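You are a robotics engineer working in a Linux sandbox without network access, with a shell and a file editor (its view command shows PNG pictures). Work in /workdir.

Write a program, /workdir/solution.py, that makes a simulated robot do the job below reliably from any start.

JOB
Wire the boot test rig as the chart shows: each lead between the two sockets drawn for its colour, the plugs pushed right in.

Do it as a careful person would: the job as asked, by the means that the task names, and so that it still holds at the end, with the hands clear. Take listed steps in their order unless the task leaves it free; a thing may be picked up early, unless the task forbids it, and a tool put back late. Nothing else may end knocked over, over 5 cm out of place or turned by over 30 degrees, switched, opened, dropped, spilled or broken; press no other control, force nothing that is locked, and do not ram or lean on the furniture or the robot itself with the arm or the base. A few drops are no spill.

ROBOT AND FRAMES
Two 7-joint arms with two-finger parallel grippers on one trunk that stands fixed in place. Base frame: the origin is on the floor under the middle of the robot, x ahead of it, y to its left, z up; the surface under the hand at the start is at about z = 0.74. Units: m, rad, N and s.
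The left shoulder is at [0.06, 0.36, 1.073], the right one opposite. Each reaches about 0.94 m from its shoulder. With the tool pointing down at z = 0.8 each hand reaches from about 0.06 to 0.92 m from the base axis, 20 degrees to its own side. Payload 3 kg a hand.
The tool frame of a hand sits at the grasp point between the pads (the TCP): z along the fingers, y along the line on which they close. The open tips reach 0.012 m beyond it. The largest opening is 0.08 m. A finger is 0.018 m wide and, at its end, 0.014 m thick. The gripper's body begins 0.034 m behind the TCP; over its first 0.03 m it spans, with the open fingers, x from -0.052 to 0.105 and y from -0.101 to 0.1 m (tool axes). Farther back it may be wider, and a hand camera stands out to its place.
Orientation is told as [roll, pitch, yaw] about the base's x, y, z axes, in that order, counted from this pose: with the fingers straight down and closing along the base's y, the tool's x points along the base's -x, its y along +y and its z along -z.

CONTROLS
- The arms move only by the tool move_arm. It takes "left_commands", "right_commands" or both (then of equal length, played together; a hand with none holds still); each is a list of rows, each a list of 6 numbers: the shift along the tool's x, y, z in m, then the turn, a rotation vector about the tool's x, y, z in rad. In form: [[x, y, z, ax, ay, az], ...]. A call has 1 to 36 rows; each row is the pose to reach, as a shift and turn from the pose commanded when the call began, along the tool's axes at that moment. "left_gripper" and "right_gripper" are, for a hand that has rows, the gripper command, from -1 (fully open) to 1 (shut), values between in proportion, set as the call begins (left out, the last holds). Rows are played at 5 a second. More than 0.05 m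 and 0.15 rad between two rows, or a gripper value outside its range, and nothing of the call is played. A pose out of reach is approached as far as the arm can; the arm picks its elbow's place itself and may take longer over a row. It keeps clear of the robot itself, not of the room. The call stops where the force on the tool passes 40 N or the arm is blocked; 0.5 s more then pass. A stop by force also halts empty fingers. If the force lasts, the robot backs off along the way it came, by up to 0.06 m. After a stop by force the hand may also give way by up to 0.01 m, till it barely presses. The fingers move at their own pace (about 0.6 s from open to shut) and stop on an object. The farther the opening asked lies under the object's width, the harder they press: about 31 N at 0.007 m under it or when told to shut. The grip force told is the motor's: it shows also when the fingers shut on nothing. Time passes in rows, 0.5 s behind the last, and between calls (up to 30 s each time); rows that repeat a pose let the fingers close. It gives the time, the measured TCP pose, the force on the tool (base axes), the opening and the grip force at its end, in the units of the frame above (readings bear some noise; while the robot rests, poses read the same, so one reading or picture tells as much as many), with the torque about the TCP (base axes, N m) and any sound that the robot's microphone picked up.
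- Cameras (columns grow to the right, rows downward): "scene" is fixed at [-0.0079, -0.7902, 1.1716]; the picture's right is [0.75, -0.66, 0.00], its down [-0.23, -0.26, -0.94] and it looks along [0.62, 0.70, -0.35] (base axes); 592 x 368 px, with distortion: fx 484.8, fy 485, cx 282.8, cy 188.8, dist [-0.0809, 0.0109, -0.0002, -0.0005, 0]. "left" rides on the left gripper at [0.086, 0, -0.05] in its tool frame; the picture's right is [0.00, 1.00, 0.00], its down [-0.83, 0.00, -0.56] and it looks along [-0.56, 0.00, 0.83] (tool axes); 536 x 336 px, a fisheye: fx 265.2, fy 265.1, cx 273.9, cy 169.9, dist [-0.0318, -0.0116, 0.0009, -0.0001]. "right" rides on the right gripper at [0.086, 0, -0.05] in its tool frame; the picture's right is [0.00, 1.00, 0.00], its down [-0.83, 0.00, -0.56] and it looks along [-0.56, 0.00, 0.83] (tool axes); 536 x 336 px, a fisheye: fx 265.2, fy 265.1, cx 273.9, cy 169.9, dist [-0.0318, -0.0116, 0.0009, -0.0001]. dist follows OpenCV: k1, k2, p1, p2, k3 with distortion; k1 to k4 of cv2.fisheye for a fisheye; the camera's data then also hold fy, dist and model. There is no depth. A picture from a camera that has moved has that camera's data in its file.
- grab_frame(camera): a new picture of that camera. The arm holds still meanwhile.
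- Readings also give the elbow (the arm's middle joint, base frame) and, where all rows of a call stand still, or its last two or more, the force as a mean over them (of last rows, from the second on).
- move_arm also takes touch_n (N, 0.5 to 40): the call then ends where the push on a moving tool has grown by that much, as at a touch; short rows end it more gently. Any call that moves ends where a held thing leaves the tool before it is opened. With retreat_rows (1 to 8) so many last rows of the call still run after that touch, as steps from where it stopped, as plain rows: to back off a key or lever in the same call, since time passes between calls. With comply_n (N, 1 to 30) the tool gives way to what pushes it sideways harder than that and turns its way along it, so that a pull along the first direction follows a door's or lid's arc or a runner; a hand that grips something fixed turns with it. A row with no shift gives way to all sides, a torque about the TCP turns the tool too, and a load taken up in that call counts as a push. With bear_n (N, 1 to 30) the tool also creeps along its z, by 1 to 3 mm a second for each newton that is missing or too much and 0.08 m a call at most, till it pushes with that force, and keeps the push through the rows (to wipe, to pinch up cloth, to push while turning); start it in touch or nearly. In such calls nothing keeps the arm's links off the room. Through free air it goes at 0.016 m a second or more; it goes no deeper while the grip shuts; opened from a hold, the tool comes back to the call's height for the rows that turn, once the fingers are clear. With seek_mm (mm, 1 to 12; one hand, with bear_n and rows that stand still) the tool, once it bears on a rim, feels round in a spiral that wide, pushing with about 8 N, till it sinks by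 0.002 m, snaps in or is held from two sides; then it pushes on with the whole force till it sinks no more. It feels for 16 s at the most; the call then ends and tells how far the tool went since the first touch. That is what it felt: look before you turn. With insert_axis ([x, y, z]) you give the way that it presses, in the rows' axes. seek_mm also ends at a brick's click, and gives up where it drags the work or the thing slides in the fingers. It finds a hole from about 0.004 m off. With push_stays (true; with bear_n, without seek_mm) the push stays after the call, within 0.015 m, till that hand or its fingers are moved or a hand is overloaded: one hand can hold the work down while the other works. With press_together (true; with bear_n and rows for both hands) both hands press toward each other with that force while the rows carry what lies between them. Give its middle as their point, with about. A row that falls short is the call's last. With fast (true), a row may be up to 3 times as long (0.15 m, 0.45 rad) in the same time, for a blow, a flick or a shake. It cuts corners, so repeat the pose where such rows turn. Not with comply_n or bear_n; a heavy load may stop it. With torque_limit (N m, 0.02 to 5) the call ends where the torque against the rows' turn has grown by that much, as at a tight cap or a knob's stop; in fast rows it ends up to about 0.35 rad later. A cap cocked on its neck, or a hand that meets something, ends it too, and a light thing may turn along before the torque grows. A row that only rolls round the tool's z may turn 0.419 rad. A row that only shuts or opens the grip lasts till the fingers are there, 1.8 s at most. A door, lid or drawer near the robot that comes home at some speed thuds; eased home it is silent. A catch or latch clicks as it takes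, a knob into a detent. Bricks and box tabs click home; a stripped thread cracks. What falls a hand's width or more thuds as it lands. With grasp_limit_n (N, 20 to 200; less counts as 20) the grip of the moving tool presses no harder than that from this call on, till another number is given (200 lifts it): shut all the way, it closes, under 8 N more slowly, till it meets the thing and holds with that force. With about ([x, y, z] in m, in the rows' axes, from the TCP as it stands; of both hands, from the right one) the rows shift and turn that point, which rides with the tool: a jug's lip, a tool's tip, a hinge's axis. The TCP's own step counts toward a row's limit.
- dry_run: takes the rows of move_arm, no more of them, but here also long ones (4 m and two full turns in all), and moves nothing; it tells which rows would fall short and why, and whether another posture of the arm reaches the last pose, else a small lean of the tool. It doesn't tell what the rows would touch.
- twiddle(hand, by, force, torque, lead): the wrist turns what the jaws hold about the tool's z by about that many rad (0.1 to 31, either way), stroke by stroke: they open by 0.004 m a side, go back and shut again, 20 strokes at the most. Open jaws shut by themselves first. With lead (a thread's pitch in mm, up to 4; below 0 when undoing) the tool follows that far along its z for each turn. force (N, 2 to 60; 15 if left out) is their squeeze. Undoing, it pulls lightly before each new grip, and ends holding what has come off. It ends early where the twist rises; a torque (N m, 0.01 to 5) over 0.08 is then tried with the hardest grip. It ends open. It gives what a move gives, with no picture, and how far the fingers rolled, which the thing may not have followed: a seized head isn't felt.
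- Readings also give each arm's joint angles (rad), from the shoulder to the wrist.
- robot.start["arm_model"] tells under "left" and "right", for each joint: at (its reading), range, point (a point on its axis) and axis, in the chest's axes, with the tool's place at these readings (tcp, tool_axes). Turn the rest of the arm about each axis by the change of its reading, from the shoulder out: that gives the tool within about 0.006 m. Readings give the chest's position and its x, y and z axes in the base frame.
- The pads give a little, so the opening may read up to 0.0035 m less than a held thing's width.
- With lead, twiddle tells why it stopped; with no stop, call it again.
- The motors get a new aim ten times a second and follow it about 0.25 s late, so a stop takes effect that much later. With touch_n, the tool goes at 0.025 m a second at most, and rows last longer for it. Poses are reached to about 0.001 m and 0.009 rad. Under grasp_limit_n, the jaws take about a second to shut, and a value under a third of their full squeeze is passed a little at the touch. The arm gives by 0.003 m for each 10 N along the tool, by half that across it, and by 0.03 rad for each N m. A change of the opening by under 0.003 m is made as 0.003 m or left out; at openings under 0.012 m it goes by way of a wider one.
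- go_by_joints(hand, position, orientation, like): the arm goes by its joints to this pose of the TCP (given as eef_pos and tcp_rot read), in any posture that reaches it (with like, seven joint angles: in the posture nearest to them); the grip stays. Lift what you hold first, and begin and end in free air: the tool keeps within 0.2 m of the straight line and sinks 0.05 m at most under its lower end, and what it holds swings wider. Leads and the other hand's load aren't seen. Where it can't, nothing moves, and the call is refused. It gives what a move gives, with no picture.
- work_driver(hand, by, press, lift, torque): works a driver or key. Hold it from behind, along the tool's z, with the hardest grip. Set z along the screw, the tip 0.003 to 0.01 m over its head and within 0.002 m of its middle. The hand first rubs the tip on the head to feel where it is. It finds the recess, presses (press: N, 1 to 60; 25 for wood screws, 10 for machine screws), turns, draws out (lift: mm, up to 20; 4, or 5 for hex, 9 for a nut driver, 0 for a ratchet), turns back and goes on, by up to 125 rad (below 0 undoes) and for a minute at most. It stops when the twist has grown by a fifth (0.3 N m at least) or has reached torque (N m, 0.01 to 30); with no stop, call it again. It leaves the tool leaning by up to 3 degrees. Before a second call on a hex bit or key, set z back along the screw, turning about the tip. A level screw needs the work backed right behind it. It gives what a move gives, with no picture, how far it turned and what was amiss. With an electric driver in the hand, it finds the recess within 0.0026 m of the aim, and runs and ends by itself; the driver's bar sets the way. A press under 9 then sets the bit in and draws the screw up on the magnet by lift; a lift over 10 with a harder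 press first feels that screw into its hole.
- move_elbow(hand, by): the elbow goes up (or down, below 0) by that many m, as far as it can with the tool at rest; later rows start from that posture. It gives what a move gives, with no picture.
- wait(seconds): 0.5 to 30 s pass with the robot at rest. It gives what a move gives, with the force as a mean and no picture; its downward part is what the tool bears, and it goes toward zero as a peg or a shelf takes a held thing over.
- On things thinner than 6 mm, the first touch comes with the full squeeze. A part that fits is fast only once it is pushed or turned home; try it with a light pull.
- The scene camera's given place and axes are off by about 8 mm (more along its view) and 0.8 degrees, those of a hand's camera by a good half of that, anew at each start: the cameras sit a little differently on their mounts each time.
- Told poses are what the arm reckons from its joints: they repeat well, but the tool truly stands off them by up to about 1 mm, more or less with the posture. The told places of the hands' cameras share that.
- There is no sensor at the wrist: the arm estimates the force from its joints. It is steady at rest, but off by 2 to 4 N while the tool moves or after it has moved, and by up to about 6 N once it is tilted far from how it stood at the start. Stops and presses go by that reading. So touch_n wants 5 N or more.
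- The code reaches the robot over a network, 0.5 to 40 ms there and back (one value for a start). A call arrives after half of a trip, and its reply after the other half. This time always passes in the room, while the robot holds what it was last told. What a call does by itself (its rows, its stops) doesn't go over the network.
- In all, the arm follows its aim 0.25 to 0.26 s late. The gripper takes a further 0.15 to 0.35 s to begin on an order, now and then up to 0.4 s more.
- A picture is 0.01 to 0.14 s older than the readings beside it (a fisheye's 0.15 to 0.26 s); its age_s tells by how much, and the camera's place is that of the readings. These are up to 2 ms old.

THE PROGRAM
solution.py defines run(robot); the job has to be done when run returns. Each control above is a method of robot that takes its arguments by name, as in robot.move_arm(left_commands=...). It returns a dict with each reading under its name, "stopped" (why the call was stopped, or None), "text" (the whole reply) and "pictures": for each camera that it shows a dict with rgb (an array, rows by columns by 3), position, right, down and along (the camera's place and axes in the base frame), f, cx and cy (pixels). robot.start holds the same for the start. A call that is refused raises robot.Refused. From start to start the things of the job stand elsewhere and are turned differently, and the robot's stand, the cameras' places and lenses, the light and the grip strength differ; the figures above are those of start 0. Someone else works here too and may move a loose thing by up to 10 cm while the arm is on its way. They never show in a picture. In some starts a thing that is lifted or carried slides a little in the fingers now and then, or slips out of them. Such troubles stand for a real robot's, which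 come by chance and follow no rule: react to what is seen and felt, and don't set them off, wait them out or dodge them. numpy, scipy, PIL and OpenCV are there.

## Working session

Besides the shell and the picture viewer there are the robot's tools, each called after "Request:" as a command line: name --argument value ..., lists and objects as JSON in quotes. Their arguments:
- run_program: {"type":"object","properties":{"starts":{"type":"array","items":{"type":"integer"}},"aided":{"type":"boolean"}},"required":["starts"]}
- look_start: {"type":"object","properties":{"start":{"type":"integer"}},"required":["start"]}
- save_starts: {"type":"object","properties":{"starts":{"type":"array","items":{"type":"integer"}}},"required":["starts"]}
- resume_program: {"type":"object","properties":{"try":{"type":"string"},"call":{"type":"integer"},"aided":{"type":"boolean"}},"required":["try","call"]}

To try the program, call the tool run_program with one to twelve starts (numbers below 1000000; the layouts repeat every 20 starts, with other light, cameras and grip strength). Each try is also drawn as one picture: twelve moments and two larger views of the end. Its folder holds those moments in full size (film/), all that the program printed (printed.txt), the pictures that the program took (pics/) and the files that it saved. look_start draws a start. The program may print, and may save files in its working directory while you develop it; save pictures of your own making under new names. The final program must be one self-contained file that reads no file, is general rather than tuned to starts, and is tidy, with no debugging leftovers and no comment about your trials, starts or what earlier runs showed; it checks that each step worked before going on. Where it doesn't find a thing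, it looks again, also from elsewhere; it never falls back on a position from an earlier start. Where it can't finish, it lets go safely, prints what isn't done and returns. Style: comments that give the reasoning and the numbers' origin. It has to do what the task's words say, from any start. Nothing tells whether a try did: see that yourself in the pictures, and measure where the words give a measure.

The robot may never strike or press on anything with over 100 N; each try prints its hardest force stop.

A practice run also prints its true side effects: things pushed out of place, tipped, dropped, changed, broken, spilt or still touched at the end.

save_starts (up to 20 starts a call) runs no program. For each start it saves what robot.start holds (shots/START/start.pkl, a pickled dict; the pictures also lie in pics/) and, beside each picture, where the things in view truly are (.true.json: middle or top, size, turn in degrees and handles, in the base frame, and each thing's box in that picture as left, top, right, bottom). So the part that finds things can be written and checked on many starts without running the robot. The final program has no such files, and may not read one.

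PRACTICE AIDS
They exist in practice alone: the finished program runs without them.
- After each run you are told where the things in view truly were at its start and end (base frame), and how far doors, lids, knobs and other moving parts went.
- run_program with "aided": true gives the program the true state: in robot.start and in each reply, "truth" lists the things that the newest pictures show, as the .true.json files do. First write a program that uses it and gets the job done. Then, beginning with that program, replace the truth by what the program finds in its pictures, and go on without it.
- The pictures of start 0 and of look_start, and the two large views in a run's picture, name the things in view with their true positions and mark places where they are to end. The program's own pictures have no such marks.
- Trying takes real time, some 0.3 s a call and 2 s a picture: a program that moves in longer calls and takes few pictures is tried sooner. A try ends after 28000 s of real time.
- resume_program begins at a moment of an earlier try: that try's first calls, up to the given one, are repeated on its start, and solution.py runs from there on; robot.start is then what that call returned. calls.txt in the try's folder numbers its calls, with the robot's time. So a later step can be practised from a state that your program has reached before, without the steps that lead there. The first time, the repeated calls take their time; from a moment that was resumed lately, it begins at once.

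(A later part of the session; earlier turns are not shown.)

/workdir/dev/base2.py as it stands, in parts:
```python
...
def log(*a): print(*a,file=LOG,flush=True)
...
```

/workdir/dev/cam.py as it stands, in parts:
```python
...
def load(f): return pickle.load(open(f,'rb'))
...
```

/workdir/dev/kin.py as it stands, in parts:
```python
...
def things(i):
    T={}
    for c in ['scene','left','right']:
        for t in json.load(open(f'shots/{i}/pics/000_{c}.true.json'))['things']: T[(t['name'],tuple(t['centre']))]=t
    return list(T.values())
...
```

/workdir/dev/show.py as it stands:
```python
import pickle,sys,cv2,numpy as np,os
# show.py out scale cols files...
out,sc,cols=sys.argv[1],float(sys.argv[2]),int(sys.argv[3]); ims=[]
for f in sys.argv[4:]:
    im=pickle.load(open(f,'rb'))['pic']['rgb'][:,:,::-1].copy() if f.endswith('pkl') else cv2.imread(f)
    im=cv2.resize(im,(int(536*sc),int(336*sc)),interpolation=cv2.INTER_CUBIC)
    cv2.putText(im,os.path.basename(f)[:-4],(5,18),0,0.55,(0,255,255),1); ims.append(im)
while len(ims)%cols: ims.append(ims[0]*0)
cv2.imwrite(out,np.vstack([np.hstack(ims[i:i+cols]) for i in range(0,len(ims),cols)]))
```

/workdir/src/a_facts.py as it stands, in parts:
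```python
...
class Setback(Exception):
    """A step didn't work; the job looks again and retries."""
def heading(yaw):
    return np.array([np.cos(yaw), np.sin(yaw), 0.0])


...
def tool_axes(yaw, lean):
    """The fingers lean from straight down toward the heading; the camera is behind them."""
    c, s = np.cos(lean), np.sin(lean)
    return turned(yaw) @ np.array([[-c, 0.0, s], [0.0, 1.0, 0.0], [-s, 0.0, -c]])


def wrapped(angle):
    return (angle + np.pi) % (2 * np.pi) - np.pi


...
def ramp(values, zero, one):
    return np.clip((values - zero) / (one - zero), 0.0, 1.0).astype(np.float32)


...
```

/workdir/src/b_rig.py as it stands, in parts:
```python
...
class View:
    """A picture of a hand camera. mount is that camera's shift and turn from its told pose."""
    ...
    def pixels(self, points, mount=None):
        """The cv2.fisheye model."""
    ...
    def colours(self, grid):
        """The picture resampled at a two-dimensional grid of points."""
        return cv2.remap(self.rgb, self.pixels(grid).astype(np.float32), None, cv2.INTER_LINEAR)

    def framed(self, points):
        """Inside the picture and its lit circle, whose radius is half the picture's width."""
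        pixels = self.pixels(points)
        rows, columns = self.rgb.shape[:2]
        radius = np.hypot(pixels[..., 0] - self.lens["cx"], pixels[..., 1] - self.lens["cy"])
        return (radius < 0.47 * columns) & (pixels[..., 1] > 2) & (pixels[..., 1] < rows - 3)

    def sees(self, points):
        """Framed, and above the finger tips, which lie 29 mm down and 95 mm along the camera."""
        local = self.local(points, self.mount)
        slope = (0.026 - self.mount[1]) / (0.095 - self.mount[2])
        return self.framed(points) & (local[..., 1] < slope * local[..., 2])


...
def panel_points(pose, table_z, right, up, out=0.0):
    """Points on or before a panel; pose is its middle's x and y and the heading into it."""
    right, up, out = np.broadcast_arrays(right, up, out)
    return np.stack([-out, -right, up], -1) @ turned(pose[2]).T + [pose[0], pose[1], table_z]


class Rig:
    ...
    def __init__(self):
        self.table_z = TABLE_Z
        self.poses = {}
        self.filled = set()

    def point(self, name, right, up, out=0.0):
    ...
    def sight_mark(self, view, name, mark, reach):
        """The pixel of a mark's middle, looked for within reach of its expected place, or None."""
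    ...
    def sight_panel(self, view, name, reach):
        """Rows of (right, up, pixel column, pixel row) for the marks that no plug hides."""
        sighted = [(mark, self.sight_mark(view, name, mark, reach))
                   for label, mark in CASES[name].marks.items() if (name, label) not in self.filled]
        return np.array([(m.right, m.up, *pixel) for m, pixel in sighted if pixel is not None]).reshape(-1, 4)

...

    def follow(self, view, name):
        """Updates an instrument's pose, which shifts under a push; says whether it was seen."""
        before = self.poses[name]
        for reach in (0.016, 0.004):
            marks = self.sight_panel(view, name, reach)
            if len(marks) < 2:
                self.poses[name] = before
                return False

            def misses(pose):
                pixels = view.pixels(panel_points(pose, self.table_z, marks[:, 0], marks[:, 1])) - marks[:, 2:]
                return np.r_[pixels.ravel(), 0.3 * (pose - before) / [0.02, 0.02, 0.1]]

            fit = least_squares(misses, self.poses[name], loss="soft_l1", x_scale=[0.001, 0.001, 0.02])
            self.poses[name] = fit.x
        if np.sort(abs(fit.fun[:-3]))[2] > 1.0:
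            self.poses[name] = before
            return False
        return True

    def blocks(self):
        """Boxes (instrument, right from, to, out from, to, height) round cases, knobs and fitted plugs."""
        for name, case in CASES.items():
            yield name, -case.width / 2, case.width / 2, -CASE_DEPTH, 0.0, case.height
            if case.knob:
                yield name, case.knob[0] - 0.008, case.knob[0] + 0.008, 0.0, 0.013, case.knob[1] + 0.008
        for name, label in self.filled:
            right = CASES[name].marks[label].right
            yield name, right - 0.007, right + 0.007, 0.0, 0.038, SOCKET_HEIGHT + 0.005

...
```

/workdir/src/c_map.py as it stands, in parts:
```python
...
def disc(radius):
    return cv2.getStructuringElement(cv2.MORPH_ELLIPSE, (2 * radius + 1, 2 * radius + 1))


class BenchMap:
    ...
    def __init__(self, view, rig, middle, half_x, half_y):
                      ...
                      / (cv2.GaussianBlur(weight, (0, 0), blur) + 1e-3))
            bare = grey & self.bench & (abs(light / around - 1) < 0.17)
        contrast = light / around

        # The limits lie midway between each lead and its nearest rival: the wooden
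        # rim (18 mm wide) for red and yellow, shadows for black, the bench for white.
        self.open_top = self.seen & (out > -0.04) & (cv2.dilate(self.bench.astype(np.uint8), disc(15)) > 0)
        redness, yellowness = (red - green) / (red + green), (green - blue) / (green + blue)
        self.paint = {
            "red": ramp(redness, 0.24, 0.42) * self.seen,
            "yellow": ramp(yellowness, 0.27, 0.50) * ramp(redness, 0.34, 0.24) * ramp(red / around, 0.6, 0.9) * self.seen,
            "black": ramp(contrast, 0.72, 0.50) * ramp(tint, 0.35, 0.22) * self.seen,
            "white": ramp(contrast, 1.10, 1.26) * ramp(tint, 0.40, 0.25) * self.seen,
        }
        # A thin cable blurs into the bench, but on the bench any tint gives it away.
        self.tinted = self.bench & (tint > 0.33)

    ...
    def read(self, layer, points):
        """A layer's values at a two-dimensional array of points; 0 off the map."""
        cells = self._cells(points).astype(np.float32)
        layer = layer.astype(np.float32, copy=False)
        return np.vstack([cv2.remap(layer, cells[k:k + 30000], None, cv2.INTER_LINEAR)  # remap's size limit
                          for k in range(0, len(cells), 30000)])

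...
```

View /workdir/v/a.png

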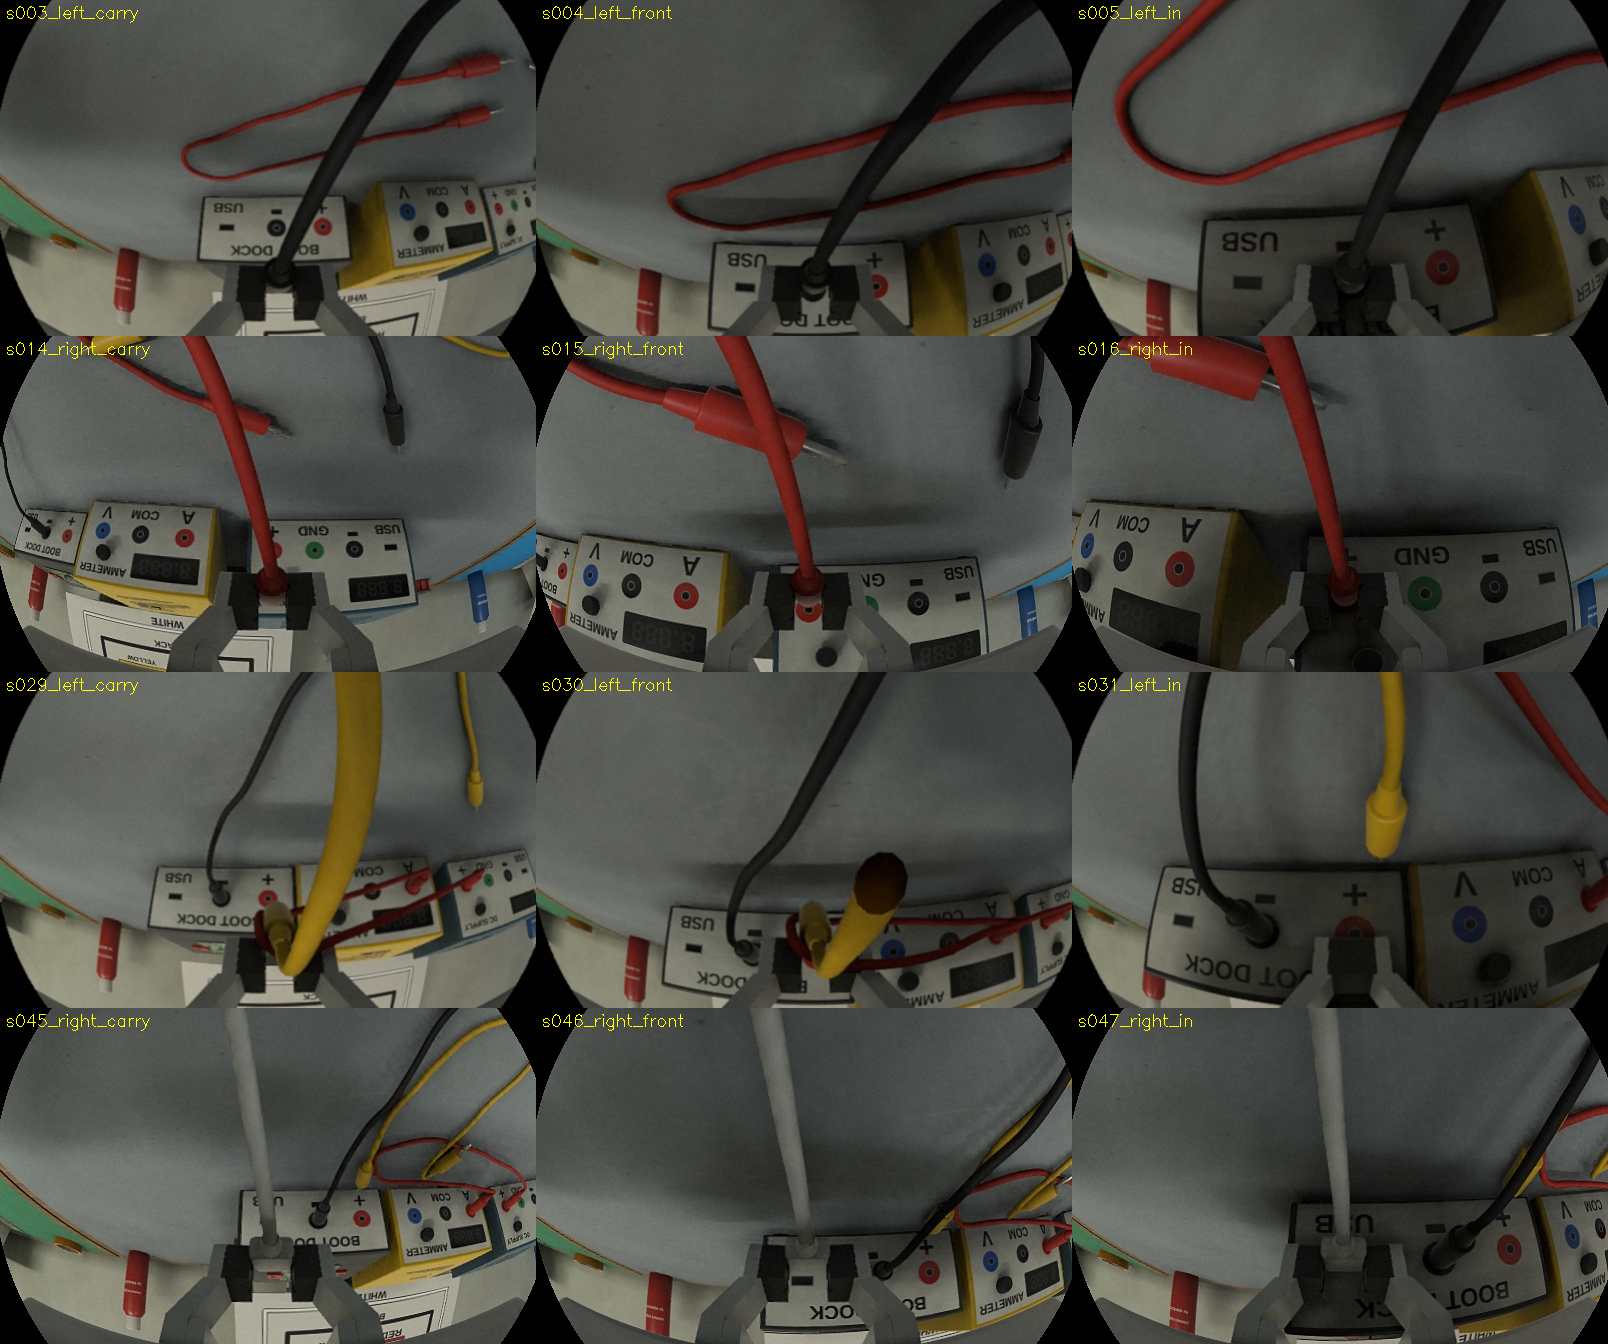

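```bash
cd /workdir && grep -E "^go" runs/005_start12/log.txt | awk 'NR%9==0' | sed -E 's/F \[[^]]*\]//' | cut -c1-130; grep -E "^go" runs/005_start2/log.txt | tail -8 | cut -c1-200; python - <<'E'
import pickle,numpy as np,cv2,sys
sys.path.insert(0,'dev')
from kin import things
S=[pickle.load(open(f'shots/{i}/start.pkl','rb')) for i in range(20)]
print(np.round(S[0]['arm_model']['left']['range'],2).tolist())
for h in('left','right'):
    P=np.array([s[h+'_eef_pos'] for s in S]); print(h,P.min(0),P.max(0),np.abs([s[h+'_tcp_rot'] for s in S]).max())
for i in range(20):
    T=things(i); print(i,[(t['name'][:5],np.round(t['centre'][:2],2).tolist(),t.get('yaw')) for t in T if 'plug' not in t['name'] and 'cord' not in t['name'] and 'lead' not in t['name']][:6])
E
python dev/show.py v/a.png 1.2 2 shots/18/pics/000_scene.png shots/19/pics/000_scene.png shots/18/pics/000_left.png shots/19/pics/000_right.png
```

```text
go left t=17.6 err [0.2 0.2 0.6] 0.1  w 0.0107 q [-0.2  0.5  0.6  2.3  0.4  0.1 -1.2] 
go left t=44.0 err [-1.3 -0.  -0.3] 0.4  w 0.0116 q [ 0.7  0.4 -0.4  2.2 -0.7  0.1 -2.1] 
go left t=68.5 err [-0.8  0.3 -0.6] 0.3  w 0.0116 q [ 1.   0.8 -0.7  2.2 -0.8 -0.3 -1.8] 
go left t=90.5 err [-1.6  0.  62. ] 1.1  w 0.0258 q [ 0.6  0.6 -0.3  1.9  0.6  1.  -2.7] stopped in row 2 (left hand): the force o
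go right t=117.2 err [ 0.3 -0.2 -0.5] 0.2  w 0.0255 q [-0.1  0.7  0.6  2.1  0.2  0.4 -1.9] 
go right t=137.4 err [ 0.9 -0.5 -0.1] 0.2  w 0.0238 q [ 1.3  0.7 -0.8  1.7  0.4  0.6  0.4] 
go right t=162.1 err [ 1.2 -0.1 -0.3] 0.8  w 0.0119 q [ 0.9  0.8 -0.6  1.3  0.6  1.7  0.2] 
go right t=190.7 err [-1.6 -1.3  0.2] 0.5  w 0.0119 q [ 1.1  0.4 -0.5  2.1 -0.6  0.3 -1.9] 
go right t=210.2 err [0.  0.3 0.1] 0.2  w 0.0107 q [ 0.8  0.8 -0.1  1.8  1.1  0.1 -1.2] 
go right t=231.9 err [ 0.3  0.1 -0.2] 0.2  w 0.0238 q [ 1.   0.8 -0.8  1.3  0.7  1.7  0.2] 
go left t=252.8 err [-0.8 -0.3  3.8] 0.8  w 0.0107 q [ 1.1  0.4 -0.3  2.2  1.4  0.1 -1.3] 
go left t=277.2 err [-0.9 -0.7  0.4] 0.4  w 0.0119 q [ 1.2  0.4 -0.7  2.2 -0.4  0.2 -2.1] 
go left t=298.7 err [-0.8 -0.2 -0.1] 0.3  w 0.0261 q [ 0.9  0.7 -0.4  1.9  1.1  0.8 -2.2] 
go left t=322.4 err [ 1.9  1.3 -0.2] 0.5  w 0.0238 q [ 1.5  1.  -1.   1.7  0.9  0.6  0.3] 
go right t=343.5 err [-1.5 -0.3 -0.3] 0.4  w 0.0267 q [ 2.  -1.3 -2.1  2.5 -2.   0.7  0.4] stopped in row 4 (right hand): the forc
go right t=362.2 err [-0.3 -0.5 -0.4] 0.3  w 0.0151 q [ 2.  -1.2 -1.8  2.3 -1.9  1.   1.3] 
go left t=43.4 err [-0.7  0.3 -0.4] 0.3 F [1.0, 0.0, 2.1] w 0.0124 q [ 1.2  0.4 -0.6  2.2 -0.7  0.2 -1.8] 
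go left t=45.4 err [-0.2  0.7 -0.9] 0.3 F [-0.1, 1.6, -0.5] w 0.0124 q [ 1.1  0.8 -0.6  2.1 -0.7 -0.1 -1.7] 
go left t=47.1 err [ 0.2  0.4 -0.3] 0.4 F [0.4, 0.9, 1.8] w 0.0124 q [ 1.1  0.9 -0.6  2.  -0.7 -0.1 -1.7] 
go left t=49.2 err [-0.   0.1  0.1] 0.3 F [1.3, 0.0, -0.7] w 0.0109 q [ 1.4  0.9 -0.8  2.2 -0.6 -0.2 -1.6] 
go left t=50.3 err [0.6 0.1 0. ] 0.3 F [0.4, -0.3, 0.3] w 0.0109 q [ 1.4  0.8 -0.8  2.2 -0.7 -0.2 -1.6] 
go left t=51.6 err [-0.   0.2  0.2] 0.2 F [0.6, 1.5, 1.0] w 0.0109 q [ 1.5  0.3 -0.8  2.4 -0.7  0.2 -1.8] 
go left t=52.3 err [-0.8  0.5 -0.4] 0.3 F [1.7, -0.4, -0.2] w 0.0109 q [ 1.5  0.2 -0.9  2.4 -0.7  0.2 -1.8] 
go left t=59.1 err [-0.4  0.9 -0.2] 0.3 F [0.8, -0.6, 1.3] w 0.0109 q [ 1.   1.  -0.7  0.9  0.8  1.8  0.5] 
[[-2.86, 2.86], [-1.73, 1.73], [-2.86, 2.86], [0.1, 3.04], [-2.86, 2.86], [-0.58, 3.12], [-3.65, 2.08]]
left [0.4074 0.0523 1.022 ] [0.6468 0.3355 1.1208] 0.002
right [ 0.4387 -0.3938  1.0187] [ 0.6681 -0.1392  1.1246] 0.004
0 [('bench', [0.7, 0.02], -91.0), ('ammet', [0.68, -0.16], -96.0), ('boot ', [0.66, -0.32], -102.0), ('wirin', [0.87, -0.17], -95.0)]
1 [('boot ', [0.75, -0.21], -98.0), ('bench', [0.75, 0.13], -91.0), ('ammet', [0.78, -0.04], -89.0)]
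2 [('boot ', [0.69, -0.3], -96.0), ('bench', [0.71, 0.04], -85.0), ('ammet', [0.72, -0.14], -97.0), ('wirin', [0.91, -0.2], -100.0)]
3 [('bench', [0.81, 0.16], -88.0), ('boot ', [0.8, -0.18], -95.0), ('ammet', [0.81, -0.02], -87.0)]
4 [('bench', [0.67, 0.14], -88.0), ('boot ', [0.63, -0.22], -108.0), ('ammet', [0.65, -0.05], -96.0), ('wirin', [0.89, -0.08], -102.0)]
5 [('boot ', [0.79, -0.15], -84.0), ('bench', [0.74, 0.18], -79.0), ('ammet', [0.77, 0.0], -86.0)]
6 [('boot ', [0.66, -0.24], -98.0), ('bench', [0.69, 0.1], -87.0), ('ammet', [0.7, -0.07], -87.0)]
7 [('boot ', [0.74, -0.29], -99.0), ('bench', [0.78, 0.04], -95.0), ('ammet', [0.8, -0.12], -93.0)]
8 [('boot ', [0.71, -0.1], -87.0), ('ammet', [0.7, 0.06], -86.0), ('wirin', [0.92, 0.08], -87.0), ('bench', [0.7, 0.23], -88.0)]
9 [('boot ', [0.77, -0.2], -90.0), ('bench', [0.75, 0.14], -84.0), ('ammet', [0.76, -0.04], -91.0)]
10 [('bench', [0.65, 0.05], -81.0), ('boot ', [0.66, -0.3], -99.0), ('ammet', [0.68, -0.13], -94.0), ('wirin', [0.87, -0.18], -91.0)]
11 [('boot ', [0.73, -0.17], -105.0), ('ammet', [0.76, -0.0], -95.0), ('wirin', [0.94, 0.02], -94.0), ('bench', [0.76, 0.17], -90.0)]
12 [('bench', [0.78, 0.15], -86.0), ('boot ', [0.79, -0.19], -90.0), ('ammet', [0.76, -0.04], -92.0)]
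13 [('boot ', [0.68, -0.32], -100.0)]
14 [('boot ', [0.74, -0.25], -95.0), ('bench', [0.76, 0.08], -96.0), ('ammet', [0.76, -0.09], -94.0)]
15 [('boot ', [0.76, -0.17], -89.0), ('bench', [0.74, 0.19], -76.0), ('ammet', [0.76, -0.0], -86.0)]
16 [('bench', [0.78, 0.07], -86.0), ('ammet', [0.82, -0.1], -90.0), ('boot ', [0.8, -0.26], -88.0)]
17 [('bench', [0.65, 0.09], -87.0), ('boot ', [0.64, -0.26], -94.0), ('ammet', [0.68, -0.09], -89.0), ('wire ', [0.9, 0.41], -88.0)]
18 [('boot ', [0.67, -0.24], -97.0), ('bench', [0.71, 0.09], -92.0), ('ammet', [0.7, -0.07], -90.0)]
19 [('boot ', [0.8, -0.2], -94.0), ('bench', [0.8, 0.14], -85.0), ('ammet', [0.81, -0.03], -92.0), ('wirin', [1.0, -0.09], -94.0)]
```

View /workdir/v/a.png

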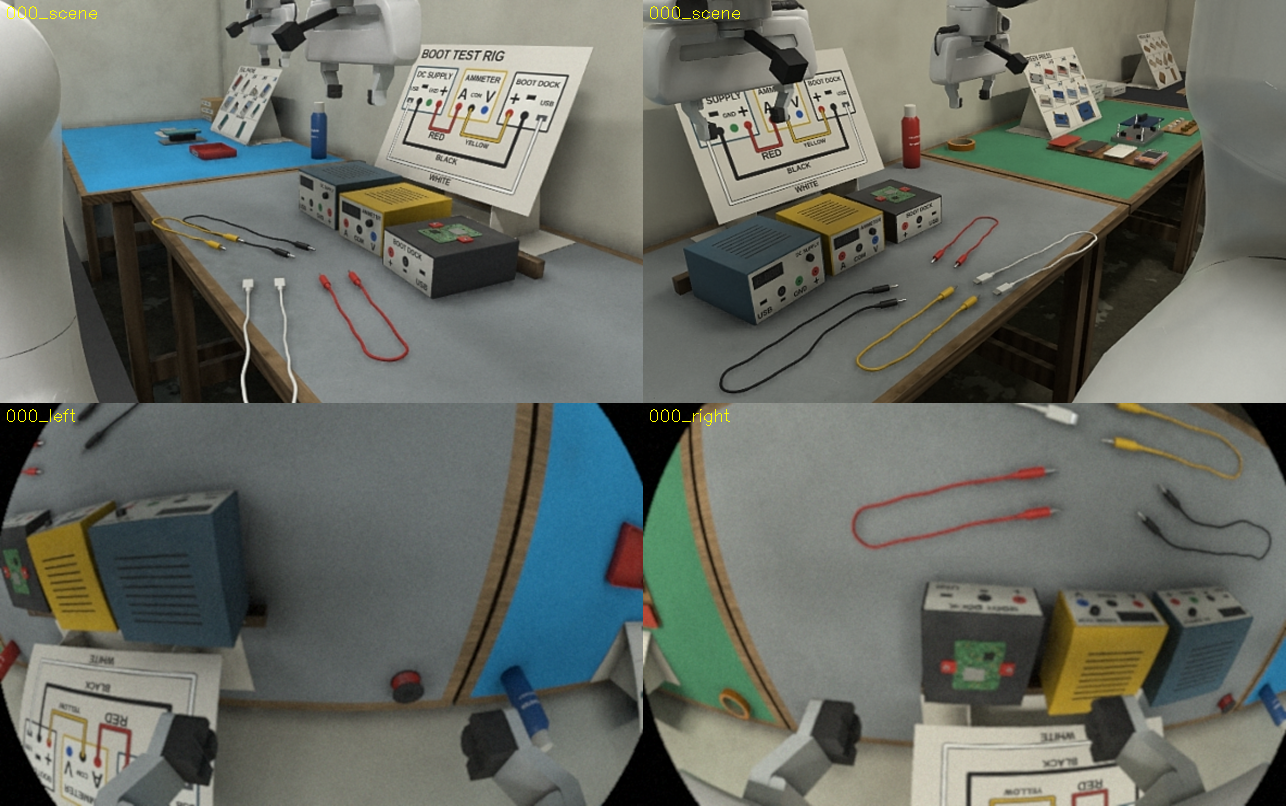

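```bash
cd /workdir && python - <<'E'
import re
s=open('src/b_rig.py').read()
a=s.index('    def follow(self, view, name):'); b=s.index('    def blocks(self):')
s=s[:a]+'''    def face_grid(self, name, pose, cell, spare=0.0):
        """Points that cover a panel, and so much beside it."""
        case = CASES[name]
        half = int(case.width / 2 / cell) + int(round(spare / cell))
        return panel_points(pose, self.table_z, *np.meshgrid(np.arange(-half, half + 1) * cell,
                                                             np.arange(0.004, case.height, cell)))

    def learn_faces(self, views):
        """Keeps the clearest picture of each panel: its print stays in view when plugs hide the sockets."""
        for name, pose in self.poses.items():
            grid = self.face_grid(name, pose, 0.01)

            def clearness(view):
                return view.sees(grid).mean() ** 4 * cv2.contourArea(cv2.convexHull(
                    view.pixels(grid).reshape(-1, 2).astype(np.float32)))

            view = max(views, key=clearness)
            self.faces[name] = {cell: view.print_at(self.face_grid(name, pose, cell), cell) for cell in (0.002, 0.001)}

    def follow(self, view, name, reach=0.03):
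        """Updates an instrument's pose, which shifts under a push; says whether it was seen."""
        x, y, yaw = self.poses[name]
        cell, best, rough = 0.002, 0.0, None
        for turn in np.radians([0, -5, 5] if reach < 0.05 else np.arange(-25, 26, 5)):
            for ahead in np.arange(-reach, reach + cell, 1.5 * cell):
                pose = np.r_[[x, y] + ahead * heading(yaw + turn)[:2], yaw + turn]
                strip = view.print_at(self.face_grid(name, pose, cell, reach), cell)
                score = cv2.matchTemplate(strip, self.faces[name][cell], cv2.TM_CCORR)[0]
                if score.max() > best:
                    right = (score.argmax() - len(score) // 2) * cell
                    best, rough = score.max(), np.r_[panel_points(pose, 0, right, 0)[:2], pose[2]]
        if rough is None:
            return False
        face, scale = self.faces[name][0.001], np.array([0.001, 0.001, 0.02])

        def unlikeness(change):
            seen = view.print_at(self.face_grid(name, rough + change * scale, 0.001), 0.001)
            return -(seen * face).sum() / (np.linalg.norm(seen) * np.linalg.norm(face) + 1e-9)

        fit = minimize(unlikeness, np.zeros(3), method="Nelder-Mead",
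                       options={"initial_simplex": np.vstack([np.zeros(3), np.eye(3)]), "xatol": 0.05})
        self.likeness = -fit.fun
        if -fit.fun > 0.4:
            self.poses[name] = rough + fit.x * scale
        return -fit.fun > 0.4

'''+s[b:]
s=s.replace('''        self.poses = {}
        self.filled''','''        self.poses = {}
        self.faces = {}
        self.filled''')
s=s.replace('''    def framed(self, points):''','''    def print_at(self, grid, cell):
        """Dark on light detail up to 4 mm thick, rid of shadows; 0 where the grid is out of sight."""
        shade = cv2.GaussianBlur(np.log(self.colours(grid).min(2) + 8.0), (0, 0), 0.7)
        return np.tanh(4 * (shade - cv2.GaussianBlur(shade, (0, 0), 0.004 / cell))) * self.sees(grid)

    def framed(self, points):''')
s=s.replace('''        """Rows of (right, up, pixel column, pixel row) for the marks that no plug hides."""
        sighted = [(mark, self.sight_mark(view, name, mark, reach))
                   for label, mark in CASES[name].marks.items() if (name, label) not in self.filled]''','''        """Rows of (right, up, pixel column, pixel row) for the marks in sight."""
        sighted = [(mark, self.sight_mark(view, name, mark, reach)) for mark in CASES[name].marks.values()]''')
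open('src/b_rig.py','w').write(s)
s=open('src/c_map.py').read()
s=s.replace('''        self.paint = {
            "red": ramp(redness, 0.24, 0.42) * self.seen,
            "yellow": ramp(yellowness, 0.27, 0.50) * ramp(redness, 0.34, 0.24) * ramp(red / around, 0.6, 0.9) * self.seen,
            "black": ramp(contrast, 0.72, 0.50) * ramp(tint, 0.35, 0.22) * self.seen,''','''        yellowness += 0.1 * (cv2.erode(self.bench.astype(np.uint8), disc(3)) > 0)  # no wood there
        self.paint = {
            "red": ramp(redness, 0.24, 0.42) * self.seen,
            "yellow": ramp(yellowness, 0.29, 0.50) * ramp(redness, 0.34, 0.24) * ramp(red / around, 0.6, 0.9) * self.seen,
            "black": ramp(contrast, 0.66, 0.44) * ramp(tint, 0.35, 0.22) * self.seen,''')
open('src/c_map.py','w').write(s)
E
cat > src/d_hand.py <<'E'

# ----------------------------------------------------------------------------
# The arms. A pose is (x, y, z, yaw, lean) of the TCP.
# ----------------------------------------------------------------------------

TRAVEL_HEIGHT = 0.135  # of the TCP: all of the hand then passes 2 cm over the supply
TOUCH = 10.0  # N; the force reading is up to 6 N off in a moving, tilted hand
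CREEP = 0.005  # m a row: the 0.025 m/s that a call with touch_n goes at most


def raised(pose, by):
    return pose + [0, 0, by, 0, 0]


def advanced(pose, by):
    return pose + np.r_[by * heading(pose[3]), 0, 0]


class Hand:
    """One arm, its gripper and its camera."""

    def __init__(self, robot, side, rig):
        self.robot, self.side, self.rig = robot, side, rig
        self.sign = 1 if side == "left" else -1
        self.mount = np.zeros(6)
        self.reply = robot.start
        self.yaw = 0.0  # counted on through whole turns, as the wrist winds up
        self.snapped = False

    def reading(self, name):
        return np.array(self.reply[f"{self.side}_{name}"])

    def axes(self):
        return Rotation.from_euler("xyz", self.reading("tcp_rot")).as_matrix() @ tool_axes(0, 0)

    def pose(self):
        _, left, fingers = self.axes().T
        yaw = self.yaw + wrapped(np.arctan2(-left[0], left[1]) - self.yaw)
        return np.r_[self.reading("eef_pos"), yaw, np.arctan2(fingers @ heading(yaw), -fingers[2])]

    def wound(self, pose):
        """The same pose, its yaw nearest to the middle of the wrist's range."""
        middle = np.arctan2(pose[1] - 0.36 * self.sign, pose[0] - 0.06) - self.sign * np.pi / 4
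        return np.r_[pose[:3], middle + wrapped(pose[3] - middle), pose[4]]

    def track(self, goals, step, turn):
        """(place, axes, yaw) for each row from the measured pose through the goals."""
        now = self.pose()
        roll = Rotation.from_matrix(tool_axes(*now[3:]).T @ self.axes()).as_rotvec()
        track = []
        for goal in goals:
            way = goal - now
            count = 1 + int(max(np.linalg.norm(way[:3]) / step, (np.linalg.norm(way[3:]) + np.linalg.norm(roll)) / turn))
            for share in np.arange(1, count + 1) / count:
                pose = now + share * way
                track.append((pose[:3], tool_axes(*pose[3:]) @ Rotation.from_rotvec((1 - share) * roll).as_matrix(), pose[3]))
            now, roll = goal, np.zeros(3)
        return track

    def rows(self, track, place, axes):
        return {f"{self.side}_commands": [
            np.r_[(to - place) @ axes, Rotation.from_matrix(axes.T @ turned_to).as_rotvec()].tolist()
            for to, turned_to, _ in track]}

    def play(self, **arguments):
        """One call of move_arm; returns why it stopped, or None."""
        self.reply = self.robot.move_arm(**arguments)
        self.snapped |= "snap" in str(self.reply.get("heard"))
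        return self.reply["stopped"]

    def move(self, *goals, step=0.04, rest=0, **options):
        """Goes through the goals and rests so many rows; returns why it stopped, or None."""
        track = self.track(goals, step, 3 * step if step > 0.03 else 0.1)
        track += track[-1:] * rest
        place, axes = self.reading("eef_pos"), self.axes()
        while track:
            part, track = track[:24], track[24:]  # less than half a turn
            stopped = self.play(**self.rows(part, place, axes), **options)
            place, axes, self.yaw = part[-1]
            if not stopped and np.linalg.norm(self.reading("eef_pos") - place) > 0.012:
                stopped = "out of reach"
            if stopped:
                return stopped
        return None

    def go(self, *goals, **options):
        stopped = self.move(*goals, **options)
        if stopped:
            raise Setback(f"the {self.side} hand stopped: {stopped}")

    def hold_still(self, rows, **options):
        return self.play(**{f"{self.side}_commands": [[0.0] * 6] * rows}, **options)

    def shove(self, shift, rows, **options):
        """Shifts the commanded pose, so that a push that is already on stays on."""
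        steps = np.arange(1, rows + 1)[:, None] / rows * np.r_[shift @ self.axes(), 0, 0, 0]
        return self.play(**{f"{self.side}_commands": steps.tolist()}, **options)

    def fingers(self, opening):
        """The argument of move_arm for this opening."""
        return {f"{self.side}_gripper": float(1 - 2 * opening / FULL_OPENING)}

    def set_opening(self, opening):
        """Moves the fingers, which take up to 1.3 s, and returns their opening."""
        self.hold_still(4, **self.fingers(opening))
        return float(self.reading("gripper_width"))

    def over(self, pose):
        """The pose, raised to the travelling height if it is lower."""
        return raised(pose, max(0.0, self.rig.table_z + TRAVEL_HEIGHT - pose[2]))

    def way_over(self, goal):
        """Straight up, which is always clear, and across to over the goal."""
        return [self.over(self.pose()), self.over(self.wound(goal))]

    def reaches(self, *goals):
        """Whether the arm gets to each of these poses in turn, by way of the travelling height."""
        way = [self.over(self.pose())]
        for goal in map(self.wound, goals):
            way += [self.over(goal), goal, self.over(goal)]
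        rows = self.rows(self.track(way[:-1], 0.3, 0.9), self.reading("eef_pos"), self.axes())
        try:
            return "every row is in reach" in self.robot.dry_run(**rows)["text"]
        except self.robot.Refused:
            return False

    def view(self):
        return View(self.robot.grab_frame(camera=self.side)["pictures"][self.side], self.mount)

    def look_from(self, camera, yaw, lean, **options):
        """A picture from there, or from as near as the arm gets. Two rows of rest outlast its age."""
        goal = np.r_[camera - tool_axes(yaw, lean) @ CAMERA, yaw, lean]
        if self.move(*self.way_over(goal), rest=2, **options):
            self.hold_still(2)
        return self.view()

    def park(self):
        """Goes aside, and into a middling posture: the elbow wanders during long work."""
        aside = np.array([0.38, 0.6 * self.sign, 1.03, 0.0, 0.0])
        self.move(self.over(self.pose()), raised(self.pose(), aside[2] - self.pose()[2]), aside)
        if max(abs(self.reading("joint angles")[[0, 2, 4]])) > 0.9:
            try:
                self.reply = self.robot.go_by_joints(hand=self.side, position=aside[:3].tolist(), orientation=[0.0] * 3,
                                                     like=[0.4, 0.2, 0.0, 2.2, 0.0, 0.8, 0.0])
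                self.yaw = 0.0
            except self.robot.Refused:
                pass
E
grep -E "^go" runs/005_start12/log.txt | sed -n '1,3p' | cut -c1-170; grep -n "jump" runs/004_start3/printed.txt | cut -c1-220; tail -3 runs/004_start3/printed.txt | cut -c1-600
```

```text
go right t=1.1 err [-0.5  1.   0.3] 0.3 F [-0.2, 0.7, 2.5] w 0.08 q [0.1 0.  0.1 2.2 0.  0.9 0.1] 
go right t=3.7 err [-0.1  0.3  0.4] 0.0 F [0.5, 0.2, 1.3] w 0.08 q [-0.3 -0.4 -0.4  2.6 -0.2  1.  -0.5] 
go left t=4.8 err [ 0.1 -0.1 -0.5] 0.1 F [1.1, 0.2, 0.9] w 0.08 q [ 0.3 -0.   0.1  2.5  0.   0.7  0.4] 
8:jump 21.7 [ 0.7052812   0.12522888 -0.20469182  2.29181089 -1.53033299  0.32850378
14:jump 34.3 [-0.07128375 -0.75342681 -0.36233638  2.76631435 -0.27422021  1.11052824
22:jump 56.8 [ 0.62713699  0.09075097 -0.18556834  2.33283988 -1.60881434  0.29530908
28:jump 70.5 [-0.07085578 -0.75345603 -0.36203694  2.76645588 -0.27378217  1.11041831
 -0.21610457] [-0.075, -0.754, -0.356, 2.768, -0.271, 1.108, -0.216] None
{'stopped': None, 'text': 'left hand would fall short: row 2, 3 (row 2: the arm is stretched; short by 0.4 m and 0.0 rad; another posture of the arm reaches the last pose)', 'left hand would fall short': 'row 2, 3 (row 2: the arm is stretched; short by 0.4 m and 0.0 rad; another posture of the arm reaches the last pose)', 'truth': [{'name': 'black lead', 'centre': [0.561, 0.219, 0.745], 'corners': [[0.647, 0.104, 0.746], [0.546, 0.333, 0.745], [0.49, 0.311, 0.742], [0.604, 0.082, 0.746]], 'top_z': 0.752}, {'name': 'black test plug', 'centre': [0.615, 0.059, 0.746], 'size': [0.012, 0.012, 0.055
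{'stopped': None, 'text': 'every row is in reach', 'every row is in reach': '', 'truth': [{'name': 'black lead', 'centre': [0.561, 0.219, 0.745], 'corners': [[0.647, 0.104, 0.746], [0.546, 0.333, 0.745], [0.49, 0.311, 0.742], [0.604, 0.082, 0.746]], 'top_z': 0.752}, {'name': 'black test plug', 'centre': [0.615, 0.059, 0.746], 'size': [0.012, 0.012, 0.055], 'yaw': 27.0, 'tilt': 90, 'foot_top_z': [0.74, 0.752]}, {'name': 'black test plug', 'centre': [0.658, 0.081, 0.746], 'size': [0.012, 0.012, 0.055], 'yaw': 27.0, 'tilt': 90, 'foot_top_z': [0.74, 0.752]}, {'name': 'red lead', 'centre': [0.572, 
```

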